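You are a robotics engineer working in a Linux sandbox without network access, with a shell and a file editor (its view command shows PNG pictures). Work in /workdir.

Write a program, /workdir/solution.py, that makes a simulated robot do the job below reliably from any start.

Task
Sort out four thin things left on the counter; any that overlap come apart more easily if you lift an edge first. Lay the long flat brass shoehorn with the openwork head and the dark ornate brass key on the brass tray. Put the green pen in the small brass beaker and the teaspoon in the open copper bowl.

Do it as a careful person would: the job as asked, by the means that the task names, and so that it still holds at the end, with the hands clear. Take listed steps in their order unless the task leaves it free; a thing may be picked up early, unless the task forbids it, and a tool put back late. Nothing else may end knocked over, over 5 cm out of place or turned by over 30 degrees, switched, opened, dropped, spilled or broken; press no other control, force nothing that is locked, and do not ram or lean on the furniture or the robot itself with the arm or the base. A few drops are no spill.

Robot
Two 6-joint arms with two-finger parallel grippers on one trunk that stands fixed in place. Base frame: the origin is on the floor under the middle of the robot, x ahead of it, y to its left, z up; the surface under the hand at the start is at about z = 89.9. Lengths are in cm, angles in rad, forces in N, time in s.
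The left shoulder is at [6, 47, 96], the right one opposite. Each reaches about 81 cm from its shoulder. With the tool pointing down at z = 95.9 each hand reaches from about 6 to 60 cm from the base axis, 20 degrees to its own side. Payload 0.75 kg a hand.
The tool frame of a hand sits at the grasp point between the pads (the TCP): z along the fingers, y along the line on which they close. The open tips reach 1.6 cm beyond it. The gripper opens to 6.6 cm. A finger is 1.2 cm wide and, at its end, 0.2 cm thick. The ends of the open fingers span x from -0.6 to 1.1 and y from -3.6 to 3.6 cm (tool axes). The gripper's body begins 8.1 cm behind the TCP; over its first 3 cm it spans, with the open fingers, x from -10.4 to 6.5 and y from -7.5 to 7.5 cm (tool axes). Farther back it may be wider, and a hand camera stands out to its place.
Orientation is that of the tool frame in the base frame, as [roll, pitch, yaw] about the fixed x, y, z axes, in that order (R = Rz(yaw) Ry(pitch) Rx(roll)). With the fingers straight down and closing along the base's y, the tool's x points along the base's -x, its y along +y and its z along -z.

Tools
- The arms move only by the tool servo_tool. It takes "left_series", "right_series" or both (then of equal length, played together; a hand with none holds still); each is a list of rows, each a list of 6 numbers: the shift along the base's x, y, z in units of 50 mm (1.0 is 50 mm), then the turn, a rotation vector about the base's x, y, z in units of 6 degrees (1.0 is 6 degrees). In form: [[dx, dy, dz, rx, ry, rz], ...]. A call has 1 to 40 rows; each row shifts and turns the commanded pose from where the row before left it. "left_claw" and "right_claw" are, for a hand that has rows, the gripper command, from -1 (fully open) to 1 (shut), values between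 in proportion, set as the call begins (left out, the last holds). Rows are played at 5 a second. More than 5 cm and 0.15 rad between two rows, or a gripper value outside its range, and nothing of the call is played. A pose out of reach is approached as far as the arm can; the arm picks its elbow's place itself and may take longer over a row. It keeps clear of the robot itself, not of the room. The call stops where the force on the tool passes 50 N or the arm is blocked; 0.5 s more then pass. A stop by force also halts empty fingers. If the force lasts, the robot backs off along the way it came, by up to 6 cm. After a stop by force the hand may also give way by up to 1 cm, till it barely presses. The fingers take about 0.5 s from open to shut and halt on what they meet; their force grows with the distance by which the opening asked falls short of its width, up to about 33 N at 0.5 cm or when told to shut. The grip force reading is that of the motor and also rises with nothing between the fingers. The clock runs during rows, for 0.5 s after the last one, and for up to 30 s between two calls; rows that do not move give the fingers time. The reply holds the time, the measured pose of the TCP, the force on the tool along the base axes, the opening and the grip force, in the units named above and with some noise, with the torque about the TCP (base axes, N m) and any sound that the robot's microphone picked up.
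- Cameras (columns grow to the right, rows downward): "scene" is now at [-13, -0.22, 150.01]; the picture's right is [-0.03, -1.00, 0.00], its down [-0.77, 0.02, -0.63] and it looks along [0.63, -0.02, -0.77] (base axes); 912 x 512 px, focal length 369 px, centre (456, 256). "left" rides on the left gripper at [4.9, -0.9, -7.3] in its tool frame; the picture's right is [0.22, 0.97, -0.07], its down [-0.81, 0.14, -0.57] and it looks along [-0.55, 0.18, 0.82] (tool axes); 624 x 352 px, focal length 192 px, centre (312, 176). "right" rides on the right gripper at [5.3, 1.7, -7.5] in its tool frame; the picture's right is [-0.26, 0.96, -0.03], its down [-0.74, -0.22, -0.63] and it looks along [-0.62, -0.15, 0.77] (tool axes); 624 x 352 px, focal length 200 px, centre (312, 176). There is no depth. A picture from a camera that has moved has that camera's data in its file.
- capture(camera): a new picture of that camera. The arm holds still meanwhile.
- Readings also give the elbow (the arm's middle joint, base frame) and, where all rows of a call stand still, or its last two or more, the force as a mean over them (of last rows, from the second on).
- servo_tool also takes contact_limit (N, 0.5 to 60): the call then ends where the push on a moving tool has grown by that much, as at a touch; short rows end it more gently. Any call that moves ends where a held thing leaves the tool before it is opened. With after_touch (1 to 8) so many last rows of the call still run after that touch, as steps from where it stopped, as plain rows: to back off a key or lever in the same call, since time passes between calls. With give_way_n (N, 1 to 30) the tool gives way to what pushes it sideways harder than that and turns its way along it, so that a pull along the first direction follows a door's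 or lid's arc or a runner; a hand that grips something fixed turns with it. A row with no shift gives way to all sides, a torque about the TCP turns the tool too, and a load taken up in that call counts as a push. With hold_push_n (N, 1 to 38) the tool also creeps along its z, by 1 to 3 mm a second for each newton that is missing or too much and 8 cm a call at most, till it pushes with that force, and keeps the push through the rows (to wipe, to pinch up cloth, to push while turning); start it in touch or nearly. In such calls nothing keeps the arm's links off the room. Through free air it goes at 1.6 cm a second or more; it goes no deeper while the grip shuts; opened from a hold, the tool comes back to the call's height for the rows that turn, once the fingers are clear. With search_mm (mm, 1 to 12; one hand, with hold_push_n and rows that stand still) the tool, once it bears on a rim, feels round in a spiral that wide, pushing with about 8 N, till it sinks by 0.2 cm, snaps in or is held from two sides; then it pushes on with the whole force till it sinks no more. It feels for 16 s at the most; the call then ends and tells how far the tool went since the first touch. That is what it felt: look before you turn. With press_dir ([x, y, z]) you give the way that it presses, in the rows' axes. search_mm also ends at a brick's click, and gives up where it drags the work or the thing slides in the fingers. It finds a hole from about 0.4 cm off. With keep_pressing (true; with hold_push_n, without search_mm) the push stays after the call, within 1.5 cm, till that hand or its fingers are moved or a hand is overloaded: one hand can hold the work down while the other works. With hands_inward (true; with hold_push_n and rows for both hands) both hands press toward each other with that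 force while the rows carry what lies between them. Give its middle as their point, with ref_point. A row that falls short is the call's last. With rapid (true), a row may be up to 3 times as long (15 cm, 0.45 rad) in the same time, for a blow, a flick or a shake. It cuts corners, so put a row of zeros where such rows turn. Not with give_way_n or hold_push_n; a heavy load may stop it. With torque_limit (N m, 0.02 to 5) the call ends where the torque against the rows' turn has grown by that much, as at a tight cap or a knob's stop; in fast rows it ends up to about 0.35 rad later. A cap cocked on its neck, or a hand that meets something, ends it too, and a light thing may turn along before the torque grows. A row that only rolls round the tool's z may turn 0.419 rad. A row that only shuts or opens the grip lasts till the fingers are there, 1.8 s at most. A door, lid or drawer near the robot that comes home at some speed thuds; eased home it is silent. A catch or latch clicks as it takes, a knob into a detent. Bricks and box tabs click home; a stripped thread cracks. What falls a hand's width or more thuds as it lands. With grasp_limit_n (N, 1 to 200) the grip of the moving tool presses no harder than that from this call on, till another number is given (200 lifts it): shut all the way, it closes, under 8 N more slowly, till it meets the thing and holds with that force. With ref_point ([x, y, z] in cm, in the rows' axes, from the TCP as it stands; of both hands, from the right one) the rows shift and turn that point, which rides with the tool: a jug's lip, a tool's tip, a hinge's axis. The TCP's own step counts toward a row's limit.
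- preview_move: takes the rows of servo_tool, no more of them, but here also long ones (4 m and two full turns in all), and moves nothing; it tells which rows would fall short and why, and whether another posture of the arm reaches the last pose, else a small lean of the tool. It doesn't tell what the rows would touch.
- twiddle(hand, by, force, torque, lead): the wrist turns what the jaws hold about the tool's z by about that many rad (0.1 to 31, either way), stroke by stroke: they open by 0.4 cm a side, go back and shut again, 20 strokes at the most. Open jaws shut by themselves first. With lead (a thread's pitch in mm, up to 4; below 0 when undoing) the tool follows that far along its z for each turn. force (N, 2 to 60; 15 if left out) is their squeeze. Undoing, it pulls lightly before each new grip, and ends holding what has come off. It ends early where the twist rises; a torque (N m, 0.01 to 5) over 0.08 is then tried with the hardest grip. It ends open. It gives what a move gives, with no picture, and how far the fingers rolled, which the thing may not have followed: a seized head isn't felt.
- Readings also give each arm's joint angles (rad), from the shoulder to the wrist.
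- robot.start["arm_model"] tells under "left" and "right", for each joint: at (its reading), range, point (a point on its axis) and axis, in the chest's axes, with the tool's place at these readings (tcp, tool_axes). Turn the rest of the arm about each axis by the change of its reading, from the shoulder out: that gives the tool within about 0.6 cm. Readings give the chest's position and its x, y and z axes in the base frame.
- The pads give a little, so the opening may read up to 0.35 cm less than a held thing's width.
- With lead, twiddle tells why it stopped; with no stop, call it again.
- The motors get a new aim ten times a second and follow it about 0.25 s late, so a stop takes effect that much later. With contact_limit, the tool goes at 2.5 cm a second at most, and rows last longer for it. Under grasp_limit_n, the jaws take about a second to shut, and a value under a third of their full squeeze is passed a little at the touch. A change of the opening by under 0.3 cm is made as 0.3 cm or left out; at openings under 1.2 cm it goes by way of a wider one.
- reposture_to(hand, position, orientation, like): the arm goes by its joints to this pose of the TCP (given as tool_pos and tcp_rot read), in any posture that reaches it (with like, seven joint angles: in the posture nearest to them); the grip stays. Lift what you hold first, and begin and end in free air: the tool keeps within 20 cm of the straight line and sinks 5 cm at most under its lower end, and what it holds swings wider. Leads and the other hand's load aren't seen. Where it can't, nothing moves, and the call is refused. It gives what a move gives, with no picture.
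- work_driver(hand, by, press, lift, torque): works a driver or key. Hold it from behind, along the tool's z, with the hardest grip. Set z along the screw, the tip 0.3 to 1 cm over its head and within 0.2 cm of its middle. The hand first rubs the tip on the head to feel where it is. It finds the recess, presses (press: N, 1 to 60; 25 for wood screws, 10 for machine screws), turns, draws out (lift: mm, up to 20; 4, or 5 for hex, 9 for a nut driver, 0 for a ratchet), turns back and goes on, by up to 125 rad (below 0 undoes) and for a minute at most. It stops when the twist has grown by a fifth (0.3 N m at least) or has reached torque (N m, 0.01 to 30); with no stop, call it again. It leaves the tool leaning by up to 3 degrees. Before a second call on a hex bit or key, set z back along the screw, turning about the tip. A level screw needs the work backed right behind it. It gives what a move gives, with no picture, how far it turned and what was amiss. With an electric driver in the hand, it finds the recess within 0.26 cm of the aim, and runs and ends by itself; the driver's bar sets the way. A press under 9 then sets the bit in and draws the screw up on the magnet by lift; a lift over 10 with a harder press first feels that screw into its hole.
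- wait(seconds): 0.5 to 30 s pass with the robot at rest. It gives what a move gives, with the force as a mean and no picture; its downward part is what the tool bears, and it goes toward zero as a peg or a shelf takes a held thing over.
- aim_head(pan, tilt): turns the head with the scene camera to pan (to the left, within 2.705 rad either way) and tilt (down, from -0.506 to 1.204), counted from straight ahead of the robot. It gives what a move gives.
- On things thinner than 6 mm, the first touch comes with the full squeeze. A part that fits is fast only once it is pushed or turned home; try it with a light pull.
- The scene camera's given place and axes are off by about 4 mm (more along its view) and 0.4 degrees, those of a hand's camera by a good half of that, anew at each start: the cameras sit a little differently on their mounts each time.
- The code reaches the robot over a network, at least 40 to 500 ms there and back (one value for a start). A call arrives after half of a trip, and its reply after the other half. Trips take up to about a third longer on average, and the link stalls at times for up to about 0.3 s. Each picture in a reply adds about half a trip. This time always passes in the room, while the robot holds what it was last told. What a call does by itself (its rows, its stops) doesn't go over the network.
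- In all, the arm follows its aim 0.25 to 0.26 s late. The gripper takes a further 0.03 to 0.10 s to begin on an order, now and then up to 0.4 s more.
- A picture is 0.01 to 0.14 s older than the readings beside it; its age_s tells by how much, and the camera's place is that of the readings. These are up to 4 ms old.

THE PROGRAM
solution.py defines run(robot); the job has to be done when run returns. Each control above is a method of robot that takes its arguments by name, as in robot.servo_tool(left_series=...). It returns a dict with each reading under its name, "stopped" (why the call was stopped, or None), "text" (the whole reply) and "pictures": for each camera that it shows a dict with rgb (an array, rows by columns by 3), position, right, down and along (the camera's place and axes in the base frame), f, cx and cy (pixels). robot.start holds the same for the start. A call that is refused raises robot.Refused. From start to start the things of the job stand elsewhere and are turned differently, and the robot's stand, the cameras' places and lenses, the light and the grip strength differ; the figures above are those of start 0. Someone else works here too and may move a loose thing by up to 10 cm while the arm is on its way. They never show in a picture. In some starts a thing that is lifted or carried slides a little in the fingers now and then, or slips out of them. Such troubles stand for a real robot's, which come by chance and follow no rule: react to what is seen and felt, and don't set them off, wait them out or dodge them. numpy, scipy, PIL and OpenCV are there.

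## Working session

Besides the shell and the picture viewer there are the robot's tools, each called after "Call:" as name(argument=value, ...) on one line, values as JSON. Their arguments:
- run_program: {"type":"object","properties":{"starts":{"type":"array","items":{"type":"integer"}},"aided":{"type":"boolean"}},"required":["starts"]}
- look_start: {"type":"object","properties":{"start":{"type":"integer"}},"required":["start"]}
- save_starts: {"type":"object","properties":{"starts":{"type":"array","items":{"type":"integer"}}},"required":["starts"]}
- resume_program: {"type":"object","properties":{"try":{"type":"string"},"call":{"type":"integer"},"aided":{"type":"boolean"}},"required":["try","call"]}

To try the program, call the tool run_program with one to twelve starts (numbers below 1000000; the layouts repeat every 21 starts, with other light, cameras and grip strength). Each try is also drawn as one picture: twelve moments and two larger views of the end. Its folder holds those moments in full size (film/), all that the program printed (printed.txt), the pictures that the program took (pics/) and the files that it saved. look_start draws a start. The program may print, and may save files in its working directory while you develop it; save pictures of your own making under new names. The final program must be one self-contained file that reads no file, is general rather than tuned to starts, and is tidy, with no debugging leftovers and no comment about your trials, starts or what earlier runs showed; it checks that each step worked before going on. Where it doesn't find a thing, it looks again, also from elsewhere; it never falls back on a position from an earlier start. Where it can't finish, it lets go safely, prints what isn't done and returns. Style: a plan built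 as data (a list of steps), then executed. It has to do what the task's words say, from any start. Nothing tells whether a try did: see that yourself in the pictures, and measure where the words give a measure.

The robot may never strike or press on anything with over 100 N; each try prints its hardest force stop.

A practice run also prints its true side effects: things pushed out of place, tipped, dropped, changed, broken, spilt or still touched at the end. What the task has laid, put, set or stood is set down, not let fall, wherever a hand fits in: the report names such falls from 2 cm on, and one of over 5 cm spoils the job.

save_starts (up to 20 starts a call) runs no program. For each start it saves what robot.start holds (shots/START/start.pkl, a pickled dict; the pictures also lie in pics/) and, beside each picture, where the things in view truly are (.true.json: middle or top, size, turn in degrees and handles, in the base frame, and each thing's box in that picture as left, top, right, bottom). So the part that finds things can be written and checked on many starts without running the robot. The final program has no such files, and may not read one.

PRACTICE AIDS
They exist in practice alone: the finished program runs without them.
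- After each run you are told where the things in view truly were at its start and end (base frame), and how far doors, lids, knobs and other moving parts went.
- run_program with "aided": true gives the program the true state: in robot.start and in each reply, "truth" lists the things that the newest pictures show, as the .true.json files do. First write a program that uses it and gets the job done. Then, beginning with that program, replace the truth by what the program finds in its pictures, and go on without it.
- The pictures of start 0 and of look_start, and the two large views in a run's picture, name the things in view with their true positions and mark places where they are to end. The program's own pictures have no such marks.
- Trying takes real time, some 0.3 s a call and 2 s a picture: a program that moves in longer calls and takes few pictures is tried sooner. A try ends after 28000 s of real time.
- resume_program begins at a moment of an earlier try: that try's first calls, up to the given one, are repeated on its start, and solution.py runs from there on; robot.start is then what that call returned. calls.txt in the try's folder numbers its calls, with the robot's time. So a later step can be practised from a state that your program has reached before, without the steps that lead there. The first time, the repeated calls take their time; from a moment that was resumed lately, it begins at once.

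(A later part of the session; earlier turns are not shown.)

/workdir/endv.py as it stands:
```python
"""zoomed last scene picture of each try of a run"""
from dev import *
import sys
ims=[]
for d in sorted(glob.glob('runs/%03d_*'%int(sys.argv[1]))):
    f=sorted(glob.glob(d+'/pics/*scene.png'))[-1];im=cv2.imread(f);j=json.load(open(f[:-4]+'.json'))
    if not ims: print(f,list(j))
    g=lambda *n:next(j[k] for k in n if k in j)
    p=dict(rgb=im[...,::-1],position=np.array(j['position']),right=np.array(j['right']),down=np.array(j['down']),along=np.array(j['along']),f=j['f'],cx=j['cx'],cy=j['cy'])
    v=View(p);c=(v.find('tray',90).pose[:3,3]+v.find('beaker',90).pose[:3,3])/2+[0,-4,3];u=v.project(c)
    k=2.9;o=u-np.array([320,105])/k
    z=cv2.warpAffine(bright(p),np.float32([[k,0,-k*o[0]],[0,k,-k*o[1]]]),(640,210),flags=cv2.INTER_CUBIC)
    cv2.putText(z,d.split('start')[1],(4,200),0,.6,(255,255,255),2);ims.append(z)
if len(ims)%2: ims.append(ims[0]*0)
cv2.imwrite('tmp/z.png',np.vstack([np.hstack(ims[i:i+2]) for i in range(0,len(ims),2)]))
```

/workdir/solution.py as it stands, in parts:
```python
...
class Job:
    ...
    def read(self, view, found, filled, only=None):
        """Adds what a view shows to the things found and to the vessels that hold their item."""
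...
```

Call:
run_program(starts=[336,337,338,340,341,343,346,348,350,352,355,356])

```text
start 336: the program ran to its end; ended at 292 s after 178 calls; force stops 0; side effects: none; picture: runs/050_start336/film.png
truly, at the start (base frame, cm): brass big key middle [44.7, -24.6, 90.2], turned -96.0 degrees; tarnished brass tray middle [62.5, -28.8, 90.7], turned -101.0 degrees; teaspoon middle [52.8, -11.9, 90.6], turned -96.0 degrees; copper weighing bowl middle [63.3, -4.6, 92.4], turned -6.0 degrees; brass shoehorn middle [46.4, -12.4, 90.2], turned -16.0 degrees; pen middle [43.4, 4.5, 90.4], turned 163.0 degrees; brass beaker middle [57.8, 22.2, 93.7], turned -98.0 degrees
truly, at the end (base frame, cm): brass big key middle [59.8, -23.7, 90.5], turned -28.0 degrees; tarnished brass tray middle [62.3, -28.6, 90.7], turned -101.0 degrees; teaspoon middle [64.5, -2.0, 93.7], turned -128.0 degrees; copper weighing bowl middle [63.3, -4.6, 92.4], turned -6.0 degrees; brass shoehorn middle [62.7, -28.2, 90.7], turned -41.0 degrees; pen middle [57.4, 19.9, 97.1], turned -109.0 degrees; brass beaker middle [57.8, 22.0, 93.7], turned -98.0 degrees; guarantee card middle [63.4, -46.1, 90.0], turned -6.0 degrees; gift card middle [49.2, 75.4, 90.0], turned -16.0 degrees
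truly, parts that move: right stock cupboard door turns from 0 (shut) to 108 (open) degrees: 0 at the start, 0 to 0 on the way, 0 at the end; counter kettle bail turns from 0 (shut) to 70 (open) degrees: 0 at the start, 0 to 0 on the way, 0 at the end; left hot plate heat dial turns from 210 (shut) to 0 (open) degrees: 210 at the start, 210 to 210 on the way, 210 at the end; left stock cupboard door turns from 0 (shut) to 108 (open) degrees: 0 at the start, 0 to 0 on the way, 0 at the end; counter pressure cooker yoke turns from 0 (shut) to 70 (open) degrees: 0 at the start, 0 to 0 on the way, 0 at the end
Done: shoehorn to the tray
Done: key to the tray
Done: pen to the beaker
Done: teaspoon to the bowl

start 337: the program ran to its end; ended at 302 s after 171 calls; force stops 0; side effects: none; picture: runs/050_start337/film.png
truly, at the start (base frame, cm): brass big key middle [49.1, -23.4, 89.7], turned -83.0 degrees; tarnished brass tray middle [67.7, -24.6, 90.2], turned -85.0 degrees; teaspoon middle [54.2, -9.2, 90.2], turned -83.0 degrees; copper weighing bowl middle [64.8, 2.1, 92.0], turned 83.0 degrees; brass shoehorn middle [48.2, -11.1, 89.7], turned -3.0 degrees; pen middle [34.4, 16.5, 90.0], turned -87.0 degrees; brass beaker middle [58.8, 22.2, 93.2], turned 84.0 degrees
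truly, at the end (base frame, cm): brass big key middle [64.0, -20.5, 90.0], turned 177.0 degrees; tarnished brass tray middle [67.7, -24.6, 90.2], turned -86.0 degrees; teaspoon middle [66.1, 3.7, 93.1], turned -154.0 degrees; copper weighing bowl middle [64.7, 2.0, 92.0], turned 81.0 degrees; brass shoehorn middle [68.1, -24.1, 90.3], turned -26.0 degrees; pen middle [60.1, 20.7, 96.5], turned 129.0 degrees; brass beaker middle [58.8, 22.2, 93.2], turned 84.0 degrees; coin middle [51.3, 64.0, 89.6], turned -83.0 degrees; gift card middle [31.7, 75.2, 89.5], turned -3.0 degrees; coin middle [55.2, 65.0, 89.6], turned -83.0 degrees
truly, parts that move: shop scale tare button slides from 0 (shut) to 2 (open) mm: -0 at the start, -0 to -0 on the way, -0 at the end; left stock cupboard door turns from 0 (shut) to 108 (open) degrees: 0 at the start, 0 to 0 on the way, 0 at the end; counter kettle bail turns from 0 (shut) to 70 (open) degrees: 0 at the start, 0 to 0 on the way, 0 at the end; left hot plate heat dial turns from 210 (shut) to 0 (open) degrees: 210 at the start, 210 to 210 on the way, 210 at the end; right stock cupboard door turns from 0 (shut) to 108 (open) degrees: 0 at the start, 0 to 0 on the way, 0 at the end; counter pressure cooker yoke turns from 0 (shut) to 70 (open) degrees: 0 at the start, 0 to 0 on the way, 0 at the end; counter clamp spindle slides from 0 (shut) to 16 (open) mm: -0 at the start, -0 to -0 on the way, -0 at the end; counter pressure cooker clamp screw turns from 0 (shut) to 1080 (open) degrees: -0 at the start, -0 to -0 on the way, -0 at the end
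Done: shoehorn to the tray
Done: key to the tray
Done: pen to the beaker
Done: teaspoon to the bowl

start 338: the program ran to its end; ended at 335 s after 182 calls; force stops 0; side effects: none; picture: runs/050_start338/film.png
truly, at the start (base frame, cm): brass big key middle [44.0, -12.4, 90.2], turned -85.0 degrees; tarnished brass tray middle [61.0, -12.7, 90.7], turned -97.0 degrees; teaspoon middle [49.6, 1.6, 90.7], turned -85.0 degrees; copper weighing bowl middle [56.5, 10.4, 92.5], turned -80.0 degrees; brass shoehorn middle [43.4, -0.1, 90.2], turned -5.0 degrees; pen middle [37.0, 25.6, 90.5], turned -71.0 degrees; brass beaker middle [58.0, 21.9, 93.7], turned 89.0 degrees
truly, at the end (base frame, cm): brass big key middle [57.4, -8.6, 90.5], turned 175.0 degrees; tarnished brass tray middle [60.9, -12.4, 90.7], turned -97.0 degrees; teaspoon middle [57.7, 12.0, 93.6], turned -129.0 degrees; copper weighing bowl middle [56.5, 10.4, 92.5], turned -80.0 degrees; brass shoehorn middle [61.4, -11.9, 90.8], turned -37.0 degrees; pen middle [58.7, 19.9, 97.1], turned 102.0 degrees; brass beaker middle [58.0, 21.9, 93.7], turned 89.0 degrees; coin middle [49.3, 74.8, 90.1], turned 95.0 degrees; coin middle [53.2, 75.7, 90.1], turned -85.0 degrees; card reader enter key middle [51.8, 79.9, 92.4], slid to -0.0 (shut 0.0, open 0.2)
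truly, parts that move: card reader enter key slides from 0 (shut) to 2 (open) mm: -0 at the start, -0 to -0 on the way, -0 at the end; shop scale tare button slides from 0 (shut) to 2 (open) mm: -0 at the start, -0 to -0 on the way, -0 at the end; counter kettle bail turns from 0 (shut) to 70 (open) degrees: 0 at the start, 0 to 0 on the way, 0 at the end; left hot plate heat dial turns from 210 (shut) to 0 (open) degrees: 210 at the start, 210 to 210 on the way, 210 at the end; right stock cupboard door turns from 0 (shut) to 108 (open) degrees: 0 at the start, 0 to 0 on the way, 0 at the end; left stock cupboard door turns from 0 (shut) to 108 (open) degrees: 0 at the start, 0 to 0 on the way, 0 at the end; counter pressure cooker yoke turns from 0 (shut) to 70 (open) degrees: 0 at the start, 0 to 0 on the way, 0 at the end; counter clamp spindle slides from 0 (shut) to 16 (open) mm: -0 at the start, -0 to -0 on the way, -0 at the end
Done: shoehorn to the tray
Done: key to the tray
Done: pen to the beaker
Done: teaspoon to the bowl

start 340: the program ran to its end; ended at 315 s after 172 calls; force stops 0; side effects: teaspoon was let fall 3 cm into its place; picture: runs/050_start340/film.png
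truly, at the start (base frame, cm): brass big key middle [42.9, -20.0, 90.5], turned -89.0 degrees; tarnished brass tray middle [61.6, -21.5, 91.0], turned -89.0 degrees; teaspoon middle [49.3, -6.3, 91.0], turned -89.0 degrees; copper weighing bowl middle [59.2, 4.2, 92.7], turned 7.0 degrees; brass shoehorn middle [43.1, -7.7, 90.5], turned -9.0 degrees; pen middle [28.9, 0.7, 90.7], turned -83.0 degrees; brass beaker middle [54.0, 28.2, 94.0], turned 165.0 degrees; coin middle [53.5, 66.8, 90.4], turned -89.0 degrees; gift card middle [35.2, 79.9, 90.3], turned -9.0 degrees; coin middle [57.5, 67.4, 90.4], turned -89.0 degrees; card reader cancel key middle [55.8, 75.0, 92.7], slid to -0.0 (shut 0.0, open 0.2)
truly, at the end (base frame, cm): brass big key middle [58.6, -26.0, 90.8], turned 24.0 degrees; tarnished brass tray middle [61.6, -21.5, 91.0], turned -88.0 degrees; teaspoon middle [60.0, 6.8, 94.0], turned -116.0 degrees; copper weighing bowl middle [59.2, 4.2, 92.7], turned 7.0 degrees; brass shoehorn middle [61.8, -22.0, 91.1], turned -148.0 degrees; pen middle [53.8, 26.1, 97.4], turned 91.0 degrees; brass beaker middle [54.0, 28.1, 94.0], turned 165.0 degrees; coin middle [53.5, 66.8, 90.4], turned -89.0 degrees; gift card middle [35.2, 79.9, 90.3], turned -9.0 degrees; coin middle [57.5, 67.4, 90.4], turned -89.0 degrees; guarantee card middle [64.0, -39.0, 90.4], turned 1.0 degrees; card reader cancel key middle [55.8, 75.0, 92.7], slid to -0.0 (shut 0.0, open 0.2)
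truly, parts that move: card reader cancel key slides from 0 (shut) to 2 (open) mm: -0 at the start, -0 to -0 on the way, -0 at the end; shop scale tare button slides from 0 (shut) to 2 (open) mm: -0 at the start, -0 to -0 on the way, -0 at the end; left stock cupboard door turns from 0 (shut) to 108 (open) degrees: 0 at the start, 0 to 0 on the way, 0 at the end; counter kettle bail turns from 0 (shut) to 70 (open) degrees: 0 at the start, 0 to 0 on the way, 0 at the end; right stock cupboard door turns from 0 (shut) to 108 (open) degrees: 0 at the start, 0 to 0 on the way, 0 at the end; left hot plate heat dial turns from 210 (shut) to 0 (open) degrees: 210 at the start, 210 to 210 on the way, 210 at the end; counter pressure cooker yoke turns from 0 (shut) to 70 (open) degrees: 0 at the start, 0 to 0 on the way, 0 at the end; counter clamp spindle slides from 0 (shut) to 16 (open) mm: -0 at the start, -0 to -0 on the way, -0 at the end
Done: shoehorn to the tray
Done: key to the tray
Done: pen to the beaker
Done: teaspoon to the bowl

start 341: the program ran to its end; ended at 346 s after 181 calls; force stops 0; side effects: none; picture: runs/050_start341/film.png
truly, at the start (base frame, cm): brass big key middle [46.0, -18.8, 91.2], turned -86.0 degrees; tarnished brass tray middle [64.8, -19.4, 91.7], turned -86.0 degrees; teaspoon middle [51.7, -4.9, 91.6], turned -86.0 degrees; copper weighing bowl middle [59.7, 1.1, 93.4], turned -80.0 degrees; brass shoehorn middle [45.6, -6.5, 91.2], turned -6.0 degrees; pen middle [40.7, 9.4, 91.4], turned 53.0 degrees; brass beaker middle [62.7, 13.2, 94.7], turned -13.0 degrees; coin middle [52.2, 68.4, 91.0], turned 94.0 degrees; gift card middle [33.2, 80.5, 91.0], turned -6.0 degrees; coin middle [56.1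, 69.2, 91.0], turned 94.0 degrees; card reader enter key middle [54.7, 73.4, 93.4], slid to -0.0 (shut 0.0, open 0.2)
truly, at the end (base frame, cm): brass big key middle [60.7, -16.0, 91.5], turned -7.0 degrees; tarnished brass tray middle [64.8, -19.4, 91.7], turned -86.0 degrees; teaspoon middle [61.5, 2.2, 94.5], turned -135.0 degrees; copper weighing bowl middle [59.7, 1.1, 93.4], turned -80.0 degrees; brass shoehorn middle [65.0, -19.5, 91.7], turned -26.0 degrees; pen middle [63.9, 11.5, 98.0], turned 123.0 degrees; brass beaker middle [62.7, 13.2, 94.7], turned -13.0 degrees; coin middle [52.2, 68.4, 91.0], turned 94.0 degrees; gift card middle [33.2, 80.5, 91.0], turned -6.0 degrees; coin middle [56.1, 69.2, 91.0], turned 94.0 degrees; card reader enter key middle [54.7, 73.4, 93.4], slid to -0.0 (shut 0.0, open 0.2)
truly, parts that move: card reader enter key slides from 0 (shut) to 2 (open) mm: -0 at the start, -0 to -0 on the way, -0 at the end; right stock cupboard door turns from 0 (shut) to 108 (open) degrees: 0 at the start, 0 to 0 on the way, 0 at the end; counter kettle bail turns from 0 (shut) to 70 (open) degrees: 0 at the start, 0 to 0 on the way, 0 at the end; left hot plate heat dial turns from 210 (shut) to 0 (open) degrees: 210 at the start, 210 to 210 on the way, 210 at the end; counter pressure cooker yoke turns from 0 (shut) to 70 (open) degrees: 0 at the start, 0 to 0 on the way, 0 at the end; counter clamp spindle slides from 0 (shut) to 16 (open) mm: -0 at the start, -0 to -0 on the way, -0 at the end; counter pressure cooker clamp screw turns from 0 (shut) to 1080 (open) degrees: -0 at the start, -0 to -0 on the way, -0 at the end; shop scale tare button slides from 0 (shut) to 2 (open) mm: -0 at the start, -0 to -0 on the way, -0 at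 the end
Done: shoehorn to the tray
Done: key to the tray
Done: pen to the beaker
Done: teaspoon to the bowl

start 343: the program ran to its end; ended at 326 s after 177 calls; force stops 0; side effects: none; picture: runs/050_start343/film.png
truly, at the start (base frame, cm): brass big key middle [44.7, -10.7, 90.2], turned -86.0 degrees; tarnished brass tray middle [61.6, -11.7, 90.7], turned -96.0 degrees; teaspoon middle [50.4, 3.3, 90.7], turned -86.0 degrees; copper weighing bowl middle [63.7, 9.6, 92.5], turned 115.0 degrees; brass shoehorn middle [44.2, 1.6, 90.2], turned -6.0 degrees; pen middle [34.5, 17.0, 90.5], turned 16.0 degrees; brass beaker middle [61.2, 24.3, 93.7], turned -168.0 degrees
truly, at the end (base frame, cm): brass big key middle [58.9, -6.8, 90.5], turned -11.0 degrees; tarnished brass tray middle [61.6, -11.7, 90.7], turned -96.0 degrees; teaspoon middle [64.2, 7.5, 93.6], turned 82.0 degrees; copper weighing bowl middle [63.7, 9.6, 92.5], turned 115.0 degrees; brass shoehorn middle [62.0, -11.3, 90.8], turned -36.0 degrees; pen middle [61.7, 22.2, 97.0], turned 102.0 degrees; brass beaker middle [61.2, 24.2, 93.7], turned -168.0 degrees; coin middle [50.6, 76.5, 90.1], turned -86.0 degrees
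truly, parts that move: right stock cupboard door turns from 0 (shut) to 108 (open) degrees: 0 at the start, 0 to 0 on the way, 0 at the end; counter kettle bail turns from 0 (shut) to 70 (open) degrees: 0 at the start, 0 to 0 on the way, 0 at the end; left hot plate heat dial turns from 210 (shut) to 0 (open) degrees: 210 at the start, 210 to 210 on the way, 210 at the end; counter pressure cooker yoke turns from 0 (shut) to 70 (open) degrees: 0 at the start, 0 to 0 on the way, 0 at the end; counter clamp spindle slides from 0 (shut) to 16 (open) mm: -0 at the start, -0 to -0 on the way, -0 at the end; shop scale tare button slides from 0 (shut) to 2 (open) mm: -0 at the start, -0 to -0 on the way, -0 at the end; counter pressure cooker clamp screw turns from 0 (shut) to 1080 (open) degrees: -0 at the start, -0 to -0 on the way, -0 at the end
Done: shoehorn to the tray
Done: key to the tray
Done: pen to the beaker
Done: teaspoon to the bowl

start 346: the program ran to its end; ended at 339 s after 173 calls; force stops 0; side effects: none; picture: runs/050_start346/film.png
truly, at the start (base frame, cm): brass big key middle [38.2, -15.0, 90.4], turned -91.0 degrees; tarnished brass tray middle [56.8, -17.4, 90.9], turned -91.0 degrees; teaspoon middle [45.2, -1.7, 90.8], turned -91.0 degrees; copper weighing bowl middle [57.3, 3.5, 92.6], turned 59.0 degrees; brass shoehorn middle [38.9, -2.8, 90.4], turned -11.0 degrees; pen middle [33.7, 25.6, 90.6], turned -140.0 degrees; brass beaker middle [57.3, 25.2, 93.9], turned 54.0 degrees
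truly, at the end (base frame, cm): brass big key middle [53.3, -14.2, 90.7], turned -14.0 degrees; tarnished brass tray middle [56.9, -17.2, 90.9], turned -91.0 degrees; teaspoon middle [57.7, 5.9, 93.8], turned -132.0 degrees; copper weighing bowl middle [57.3, 3.4, 92.6], turned 60.0 degrees; brass shoehorn middle [57.3, -16.7, 91.0], turned -31.0 degrees; pen middle [57.7, 23.2, 97.2], turned 99.0 degrees; brass beaker middle [57.3, 25.2, 93.9], turned 54.0 degrees; mug middle [60.1, -56.5, 94.9], turned 109.0 degrees; steel teapot lid middle [58.8, -71.5, 101.4], turned 29.0 degrees; guarantee card middle [58.5, -35.0, 90.3], turned -1.0 degrees; coin middle [52.5, 71.2, 90.2], turned -91.0 degrees; steel teapot middle [58.8, -71.5, 95.6], turned 29.0 degrees; coin middle [56.6, 71.6, 90.2], turned 89.0 degrees; top right unit drawer middle [46.6, -64.2, 78.0], slid to 0.0 (shut 0.0, open 47.5)
truly, parts that move: top right unit drawer slides from 0 (shut) to 475 (open) mm: 0 at the start, 0 to 0 on the way, 0 at the end; card reader enter key slides from 0 (shut) to 2 (open) mm: -0 at the start, -0 to -0 on the way, -0 at the end; counter kettle bail turns from 0 (shut) to 70 (open) degrees: 0 at the start, 0 to 0 on the way, 0 at the end; right stock cupboard door turns from 0 (shut) to 108 (open) degrees: 0 at the start, 0 to 0 on the way, 0 at the end; left hot plate heat dial turns from 210 (shut) to 0 (open) degrees: 210 at the start, 210 to 210 on the way, 210 at the end; shop scale tare button slides from 0 (shut) to 2 (open) mm: -0 at the start, -0 to -0 on the way, -0 at the end; left stock cupboard door turns from 0 (shut) to 108 (open) degrees: 0 at the start, 0 to 0 on the way, 0 at the end; counter pressure cooker yoke turns from 0 (shut) to 70 (open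) degrees: 0 at the start, 0 to 0 on the way, 0 at the end
Done: shoehorn to the tray
Done: key to the tray
Done: pen to the beaker
Done: teaspoon to the bowl

start 348: the program ran to its end; ended at 333 s after 178 calls; force stops 0; side effects: none; picture: runs/050_start348/film.png
truly, at the start (base frame, cm): brass big key middle [41.0, -18.3, 90.3], turned -90.0 degrees; tarnished brass tray middle [59.5, -21.1, 90.8], turned -90.0 degrees; teaspoon middle [47.7, -4.7, 90.8], turned -90.0 degrees; copper weighing bowl middle [60.0, 4.5, 92.6], turned -167.0 degrees; brass shoehorn middle [41.4, -6.0, 90.3], turned -10.0 degrees; pen middle [40.8, 8.6, 90.6], turned -15.0 degrees; brass beaker middle [54.1, 20.7, 93.8], turned -72.0 degrees
truly, at the end (base frame, cm): brass big key middle [56.2, -16.5, 90.6], turned -18.0 degrees; tarnished brass tray middle [59.5, -21.1, 90.8], turned -90.0 degrees; teaspoon middle [61.1, 6.3, 93.7], turned -136.0 degrees; copper weighing bowl middle [60.0, 4.5, 92.6], turned -167.0 degrees; brass shoehorn middle [59.9, -20.6, 90.9], turned -30.0 degrees; pen middle [54.7, 18.8, 97.1], turned 109.0 degrees; brass beaker middle [54.1, 20.7, 93.8], turned -71.0 degrees; coin middle [53.2, 68.3, 90.2], turned -90.0 degrees; guarantee card middle [61.8, -37.7, 90.2], turned 0.0 degrees; mug middle [63.9, -59.1, 94.8], turned 110.0 degrees; coin middle [57.2, 68.8, 90.2], turned -90.0 degrees; card reader enter key middle [56.1, 73.2, 92.5], slid to -0.0 (shut 0.0, open 0.2); gift card middle [35.1, 81.7, 90.1], turned -10.0 degrees
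truly, parts that move: card reader enter key slides from 0 (shut) to 2 (open) mm: -0 at the start, -0 to -0 on the way, -0 at the end; card reader cancel key slides from 0 (shut) to 2 (open) mm: -0 at the start, -0 to -0 on the way, -0 at the end; right stock cupboard door turns from 0 (shut) to 108 (open) degrees: 0 at the start, 0 to 0 on the way, 0 at the end; counter kettle bail turns from 0 (shut) to 70 (open) degrees: 0 at the start, 0 to 0 on the way, 0 at the end; right hot plate heat dial turns from 210 (shut) to 0 (open) degrees: 210 at the start, 210 to 210 on the way, 210 at the end; left hot plate heat dial turns from 210 (shut) to 0 (open) degrees: 210 at the start, 210 to 210 on the way, 210 at the end; shop scale tare button slides from 0 (shut) to 2 (open) mm: -0 at the start, -0 to -0 on the way, -0 at the end; counter clamp spindle slides from 0 (shut) to 16 (open) mm: -0 at the start, -0 to -0 on the way, -0 at the end
Done: shoehorn to the tray
Done: key to the tray
Done: pen to the beaker
Done: teaspoon to the bowl

start 350: the program ran to its end; ended at 394 s after 218 calls; force stops 0; side effects: none; picture: runs/050_start350/film.png
truly, at the start (base frame, cm): brass big key middle [42.0, -18.8, 90.1], turned -88.0 degrees; tarnished brass tray middle [60.8, -20.3, 90.6], turned -88.0 degrees; teaspoon middle [48.4, -5.1, 90.5], turned -88.0 degrees; copper weighing bowl middle [60.5, 5.0, 92.3], turned 61.0 degrees; brass shoehorn middle [42.2, -6.5, 90.1], turned -8.0 degrees; pen middle [33.5, 12.5, 90.3], turned -162.0 degrees; brass beaker middle [53.5, 25.5, 93.6], turned 43.0 degrees
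truly, at the end (base frame, cm): brass big key middle [58.0, -16.0, 90.4], turned -19.0 degrees; tarnished brass tray middle [60.7, -20.4, 90.6], turned -88.0 degrees; teaspoon middle [61.1, 7.0, 93.5], turned -134.0 degrees; copper weighing bowl middle [60.3, 5.0, 92.3], turned 61.0 degrees; brass shoehorn middle [61.2, -20.2, 90.6], turned -29.0 degrees; pen middle [53.5, 23.4, 96.9], turned 88.0 degrees; brass beaker middle [53.5, 25.5, 93.6], turned 43.0 degrees; coin middle [52.3, 68.0, 89.9], turned -88.0 degrees; coin middle [56.3, 68.6, 89.9], turned -88.0 degrees; gift card middle [34.0, 81.0, 89.9], turned -8.0 degrees; guarantee card middle [63.3, -37.7, 90.0], turned 2.0 degrees; card reader cancel key middle [54.6, 76.2, 92.3], slid to -0.0 (shut 0.0, open 0.2); mug middle [65.8, -59.2, 94.6], turned 112.0 degrees
truly, parts that move: card reader cancel key slides from 0 (shut) to 2 (open) mm: -0 at the start, -0 to -0 on the way, -0 at the end; shop scale tare button slides from 0 (shut) to 2 (open) mm: -0 at the start, -0 to -0 on the way, -0 at the end; left stock cupboard door turns from 0 (shut) to 108 (open) degrees: 0 at the start, 0 to 0 on the way, 0 at the end; counter kettle bail turns from 0 (shut) to 70 (open) degrees: 0 at the start, 0 to 0 on the way, 0 at the end; right stock cupboard door turns from 0 (shut) to 108 (open) degrees: 0 at the start, 0 to 0 on the way, 0 at the end; left hot plate heat dial turns from 210 (shut) to 0 (open) degrees: 210 at the start, 210 to 210 on the way, 210 at the end; counter pressure cooker yoke turns from 0 (shut) to 70 (open) degrees: 0 at the start, 0 to 0 on the way, 0 at the end; counter clamp spindle slides from 0 (shut) to 16 (open) mm: -0 at the start, -0 to -0 on the way, -0 at the end
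The key: it is not where it was seen
The key: stopped in row 4 (right hand): the held thing left the tool; the commanded pose is now the measured one
Done: shoehorn to the tray
Done: key to the tray
Done: pen to the beaker
Done: teaspoon to the bowl

start 352: the program ran to its end; ended at 472 s after 245 calls; force stops 0; side effects: none; picture: runs/050_start352/film.png
truly, at the start (base frame, cm): brass big key middle [44.8, -15.1, 90.7], turned -96.0 degrees; tarnished brass tray middle [63.2, -19.2, 91.2], turned -96.0 degrees; teaspoon middle [53.0, -2.5, 91.1], turned -96.0 degrees; copper weighing bowl middle [61.5, 4.5, 92.9], turned -98.0 degrees; brass shoehorn middle [46.7, -2.9, 90.7], turned -16.0 degrees; pen middle [48.6, 19.6, 90.9], turned -1.0 degrees; brass beaker middle [62.8, 19.6, 94.2], turned -91.0 degrees
truly, at the end (base frame, cm): brass big key middle [60.2, -14.7, 91.0], turned -13.0 degrees; tarnished brass tray middle [63.3, -19.5, 91.2], turned -97.0 degrees; teaspoon middle [62.3, 6.3, 94.1], turned -121.0 degrees; copper weighing bowl middle [61.5, 4.4, 92.9], turned -98.0 degrees; brass shoehorn middle [63.8, -19.3, 91.2], turned -37.0 degrees; pen middle [62.7, 17.5, 97.5], turned 89.0 degrees; brass beaker middle [62.8, 19.5, 94.2], turned -91.0 degrees; mug middle [62.8, -58.4, 95.2], turned 104.0 degrees; steel teapot lid middle [60.1, -73.2, 101.7], turned 24.0 degrees; guarantee card middle [63.2, -36.8, 90.6], turned -6.0 degrees
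truly, parts that move: top right unit drawer slides from 0 (shut) to 475 (open) mm: 0 at the start, 0 to 0 on the way, 0 at the end; counter kettle bail turns from 0 (shut) to 70 (open) degrees: 0 at the start, 0 to 0 on the way, 0 at the end; right stock cupboard door turns from 0 (shut) to 108 (open) degrees: 0 at the start, 0 to 0 on the way, 0 at the end; right hot plate heat dial turns from 210 (shut) to 0 (open) degrees: 210 at the start, 210 to 210 on the way, 210 at the end; left hot plate heat dial turns from 210 (shut) to 0 (open) degrees: 210 at the start, 210 to 210 on the way, 210 at the end; shop scale tare button slides from 0 (shut) to 2 (open) mm: -0 at the start, -0 to -0 on the way, -0 at the end; left stock cupboard door turns from 0 (shut) to 108 (open) degrees: 0 at the start, 0 to 0 on the way, 0 at the end; counter clamp spindle slides from 0 (shut) to 16 (open) mm: -0 at the start, -0 to -0 on the way, -0 at the end
The key: it is not where it was seen
The pen: the fingers did not get round it
Done: shoehorn to the tray
Done: key to the tray
Done: pen to the beaker
Done: teaspoon to the bowl

start 355: the program ran to its end; ended at 289 s after 174 calls; force stops 0; side effects: none; picture: runs/050_start355/film.png
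truly, at the start (base frame, cm): brass big key middle [51.7, -30.6, 90.7], turned -84.0 degrees; tarnished brass tray middle [69.5, -29.3, 91.2], turned -92.0 degrees; teaspoon middle [57.0, -16.5, 91.2], turned -84.0 degrees; copper weighing bowl middle [66.2, -7.4, 92.9], turned -157.0 degrees; brass shoehorn middle [50.9, -18.3, 90.7], turned -4.0 degrees; pen middle [45.5, 3.8, 90.9], turned 68.0 degrees; brass beaker middle [62.8, 18.0, 94.2], turned 34.0 degrees; gift card middle [35.5, 68.2, 90.5], turned -4.0 degrees; coin middle [54.9, 56.7, 90.6], turned -84.0 degrees; card reader enter key middle [57.3, 61.9, 92.9], slid to -0.0 (shut 0.0, open 0.2); card reader cancel key middle [56.5, 65.1, 92.9], slid to -0.0 (shut 0.0, open 0.2); coin middle [58.8, 57.7, 90.6], turned -84.0 degrees; card reader five key middle [60.0, 64.3, 93.5], slid to -0.0 (shut 0.0, open 0.2)
truly, at the end (base frame, cm): brass big key middle [66.1, -24.5, 91.0], turned -20.0 degrees; tarnished brass tray middle [69.5, -29.3, 91.2], turned -92.0 degrees; teaspoon middle [67.6, -6.1, 94.1], turned -150.0 degrees; copper weighing bowl middle [66.2, -7.4, 92.9], turned -157.0 degrees; brass shoehorn middle [70.0, -28.8, 91.3], turned -32.0 degrees; pen middle [64.0, 16.4, 97.6], turned -56.0 degrees; brass beaker middle [62.8, 18.0, 94.2], turned 34.0 degrees; gift card middle [35.5, 68.2, 90.5], turned -4.0 degrees; coin middle [54.9, 56.7, 90.6], turned -84.0 degrees; coin middle [58.8, 57.7, 90.6], turned -84.0 degrees
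truly, parts that move: card reader enter key slides from 0 (shut) to 2 (open) mm: -0 at the start, -0 to -0 on the way, -0 at the end; card reader cancel key slides from 0 (shut) to 2 (open) mm: -0 at the start, -0 to -0 on the way, -0 at the end; card reader five key slides from 0 (shut) to 2 (open) mm: -0 at the start, -0 to -0 on the way, -0 at the end; right stock cupboard door turns from 0 (shut) to 108 (open) degrees: 0 at the start, 0 to 0 on the way, 0 at the end; counter kettle bail turns from 0 (shut) to 70 (open) degrees: 0 at the start, 0 to 0 on the way, 0 at the end; left hot plate heat dial turns from 210 (shut) to 0 (open) degrees: 210 at the start, 210 to 210 on the way, 210 at the end; shop scale tare button slides from 0 (shut) to 2 (open) mm: -0 at the start, -0 to -0 on the way, -0 at the end; left stock cupboard door turns from 0 (shut) to 108 (open) degrees: 0 at the start, 0 to 0 on the way, 0 at the end
Done: shoehorn to the tray
Done: key to the tray
Done: pen to the beaker
Done: teaspoon to the bowl

start 356: the program ran to its end; ended at 356 s after 199 calls; force stops 0; side effects: none; picture: runs/050_start356/film.png
truly, at the start (base frame, cm): brass big key middle [42.3, -22.7, 90.4], turned -86.0 degrees; tarnished brass tray middle [61.1, -23.4, 90.9], turned -86.0 degrees; teaspoon middle [48.1, -8.8, 90.9], turned -86.0 degrees; copper weighing bowl middle [56.9, -1.3, 92.7], turned 174.0 degrees; brass shoehorn middle [41.9, -10.4, 90.5], turned -6.0 degrees; pen middle [29.3, 19.0, 90.7], turned -136.0 degrees; brass beaker middle [62.4, 16.9, 93.9], turned 15.0 degrees; coin middle [48.9, 64.4, 90.3], turned -86.0 degrees; card reader enter key middle [51.5, 69.5, 92.7], slid to -0.0 (shut 0.0, open 0.2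); coin middle [52.8, 65.2, 90.3], turned -86.0 degrees; gift card middle [29.9, 76.6, 90.2], turned -6.0 degrees; card reader cancel key middle [50.8, 72.7, 92.7], slid to -0.0 (shut 0.0, open 0.2)
truly, at the end (base frame, cm): brass big key middle [59.0, -28.4, 90.7], turned -161.0 degrees; tarnished brass tray middle [61.1, -23.4, 90.9], turned -86.0 degrees; teaspoon middle [57.9, 1.2, 93.9], turned -111.0 degrees; copper weighing bowl middle [56.9, -1.3, 92.7], turned 174.0 degrees; brass shoehorn middle [61.6, -23.7, 91.0], turned -146.0 degrees; pen middle [62.7, 19.2, 97.3], turned -81.0 degrees; brass beaker middle [62.7, 17.1, 93.9], turned 17.0 degrees; coin middle [48.9, 64.4, 90.3], turned -86.0 degrees; coin middle [52.8, 65.2, 90.3], turned -86.0 degrees; card reader enter key middle [51.5, 69.5, 92.7], slid to -0.0 (shut 0.0, open 0.2); gift card middle [29.9, 76.6, 90.2], turned -6.0 degrees; card reader cancel key middle [50.8, 72.7, 92.7], slid to -0.0 (shut 0.0, open 0.2); card reader five key middle [54.3, 71.8, 93.3], slid to -0.0 (shut 0.0, open 0.2); guarantee card middle [64.3, -40.7, 90.3], turned 4.0 degrees; shop scale tare button middle [70.3, 40.4, 96.6], slid to -0.0 (shut 0.0, open 0.2)
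truly, parts that move: card reader enter key slides from 0 (shut) to 2 (open) mm: -0 at the start, -0 to -0 on the way, -0 at the end; card reader cancel key slides from 0 (shut) to 2 (open) mm: -0 at the start, -0 to -0 on the way, -0 at the end; shop scale tare button slides from 0 (shut) to 2 (open) mm: -0 at the start, -0 to -0 on the way, -0 at the end; card reader five key slides from 0 (shut) to 2 (open) mm: -0 at the start, -0 to -0 on the way, -0 at the end; left stock cupboard door turns from 0 (shut) to 108 (open) degrees: 0 at the start, 0 to 0 on the way, 0 at the end; counter kettle bail turns from 0 (shut) to 70 (open) degrees: 0 at the start, 0 to 0 on the way, 0 at the end; left hot plate heat dial turns from 210 (shut) to 0 (open) degrees: 210 at the start, 210 to 210 on the way, 210 at the end; counter clamp spindle slides from 0 (shut) to 16 (open) mm: -0 at the start, -0 to -0 on the way, -0 at the end
The pen: stopped in row 5 (left hand): the held thing left the tool; the commanded pose is now the measured one
Done: shoehorn to the tray
Done: key to the tray
Done: pen to the beaker
Done: teaspoon to the bowl
```

```bash
cd /workdir && cmp solution.py solution_v50.py && echo same && python3 -c "import ast;ast.parse(open('solution.py').read());print('ok')" && python3 endv.py 50 && ls -la tmp/z.png
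```

```text
same
ok
runs/050_start336/pics/204_scene.png ['position', 'right', 'down', 'along', 'f', 'cx', 'cy', 'age_s']
-rw-r--r-- 1 agent agent 1972781 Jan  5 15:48 tmp/z.png
```

View /workdir/tmp/z.png

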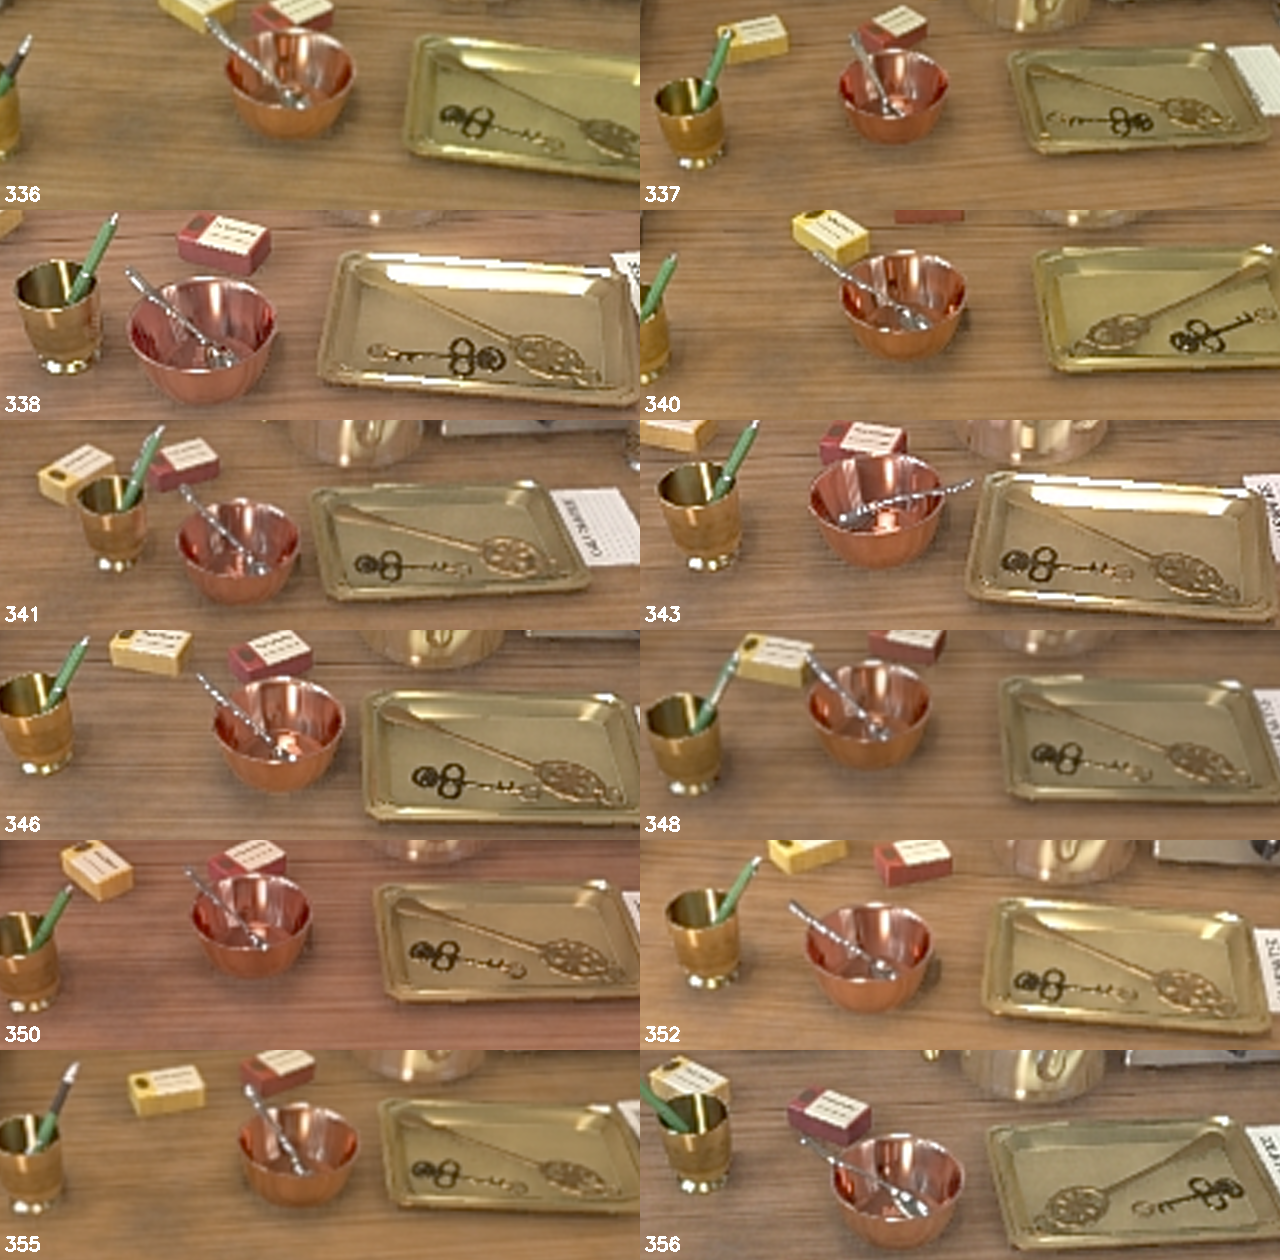

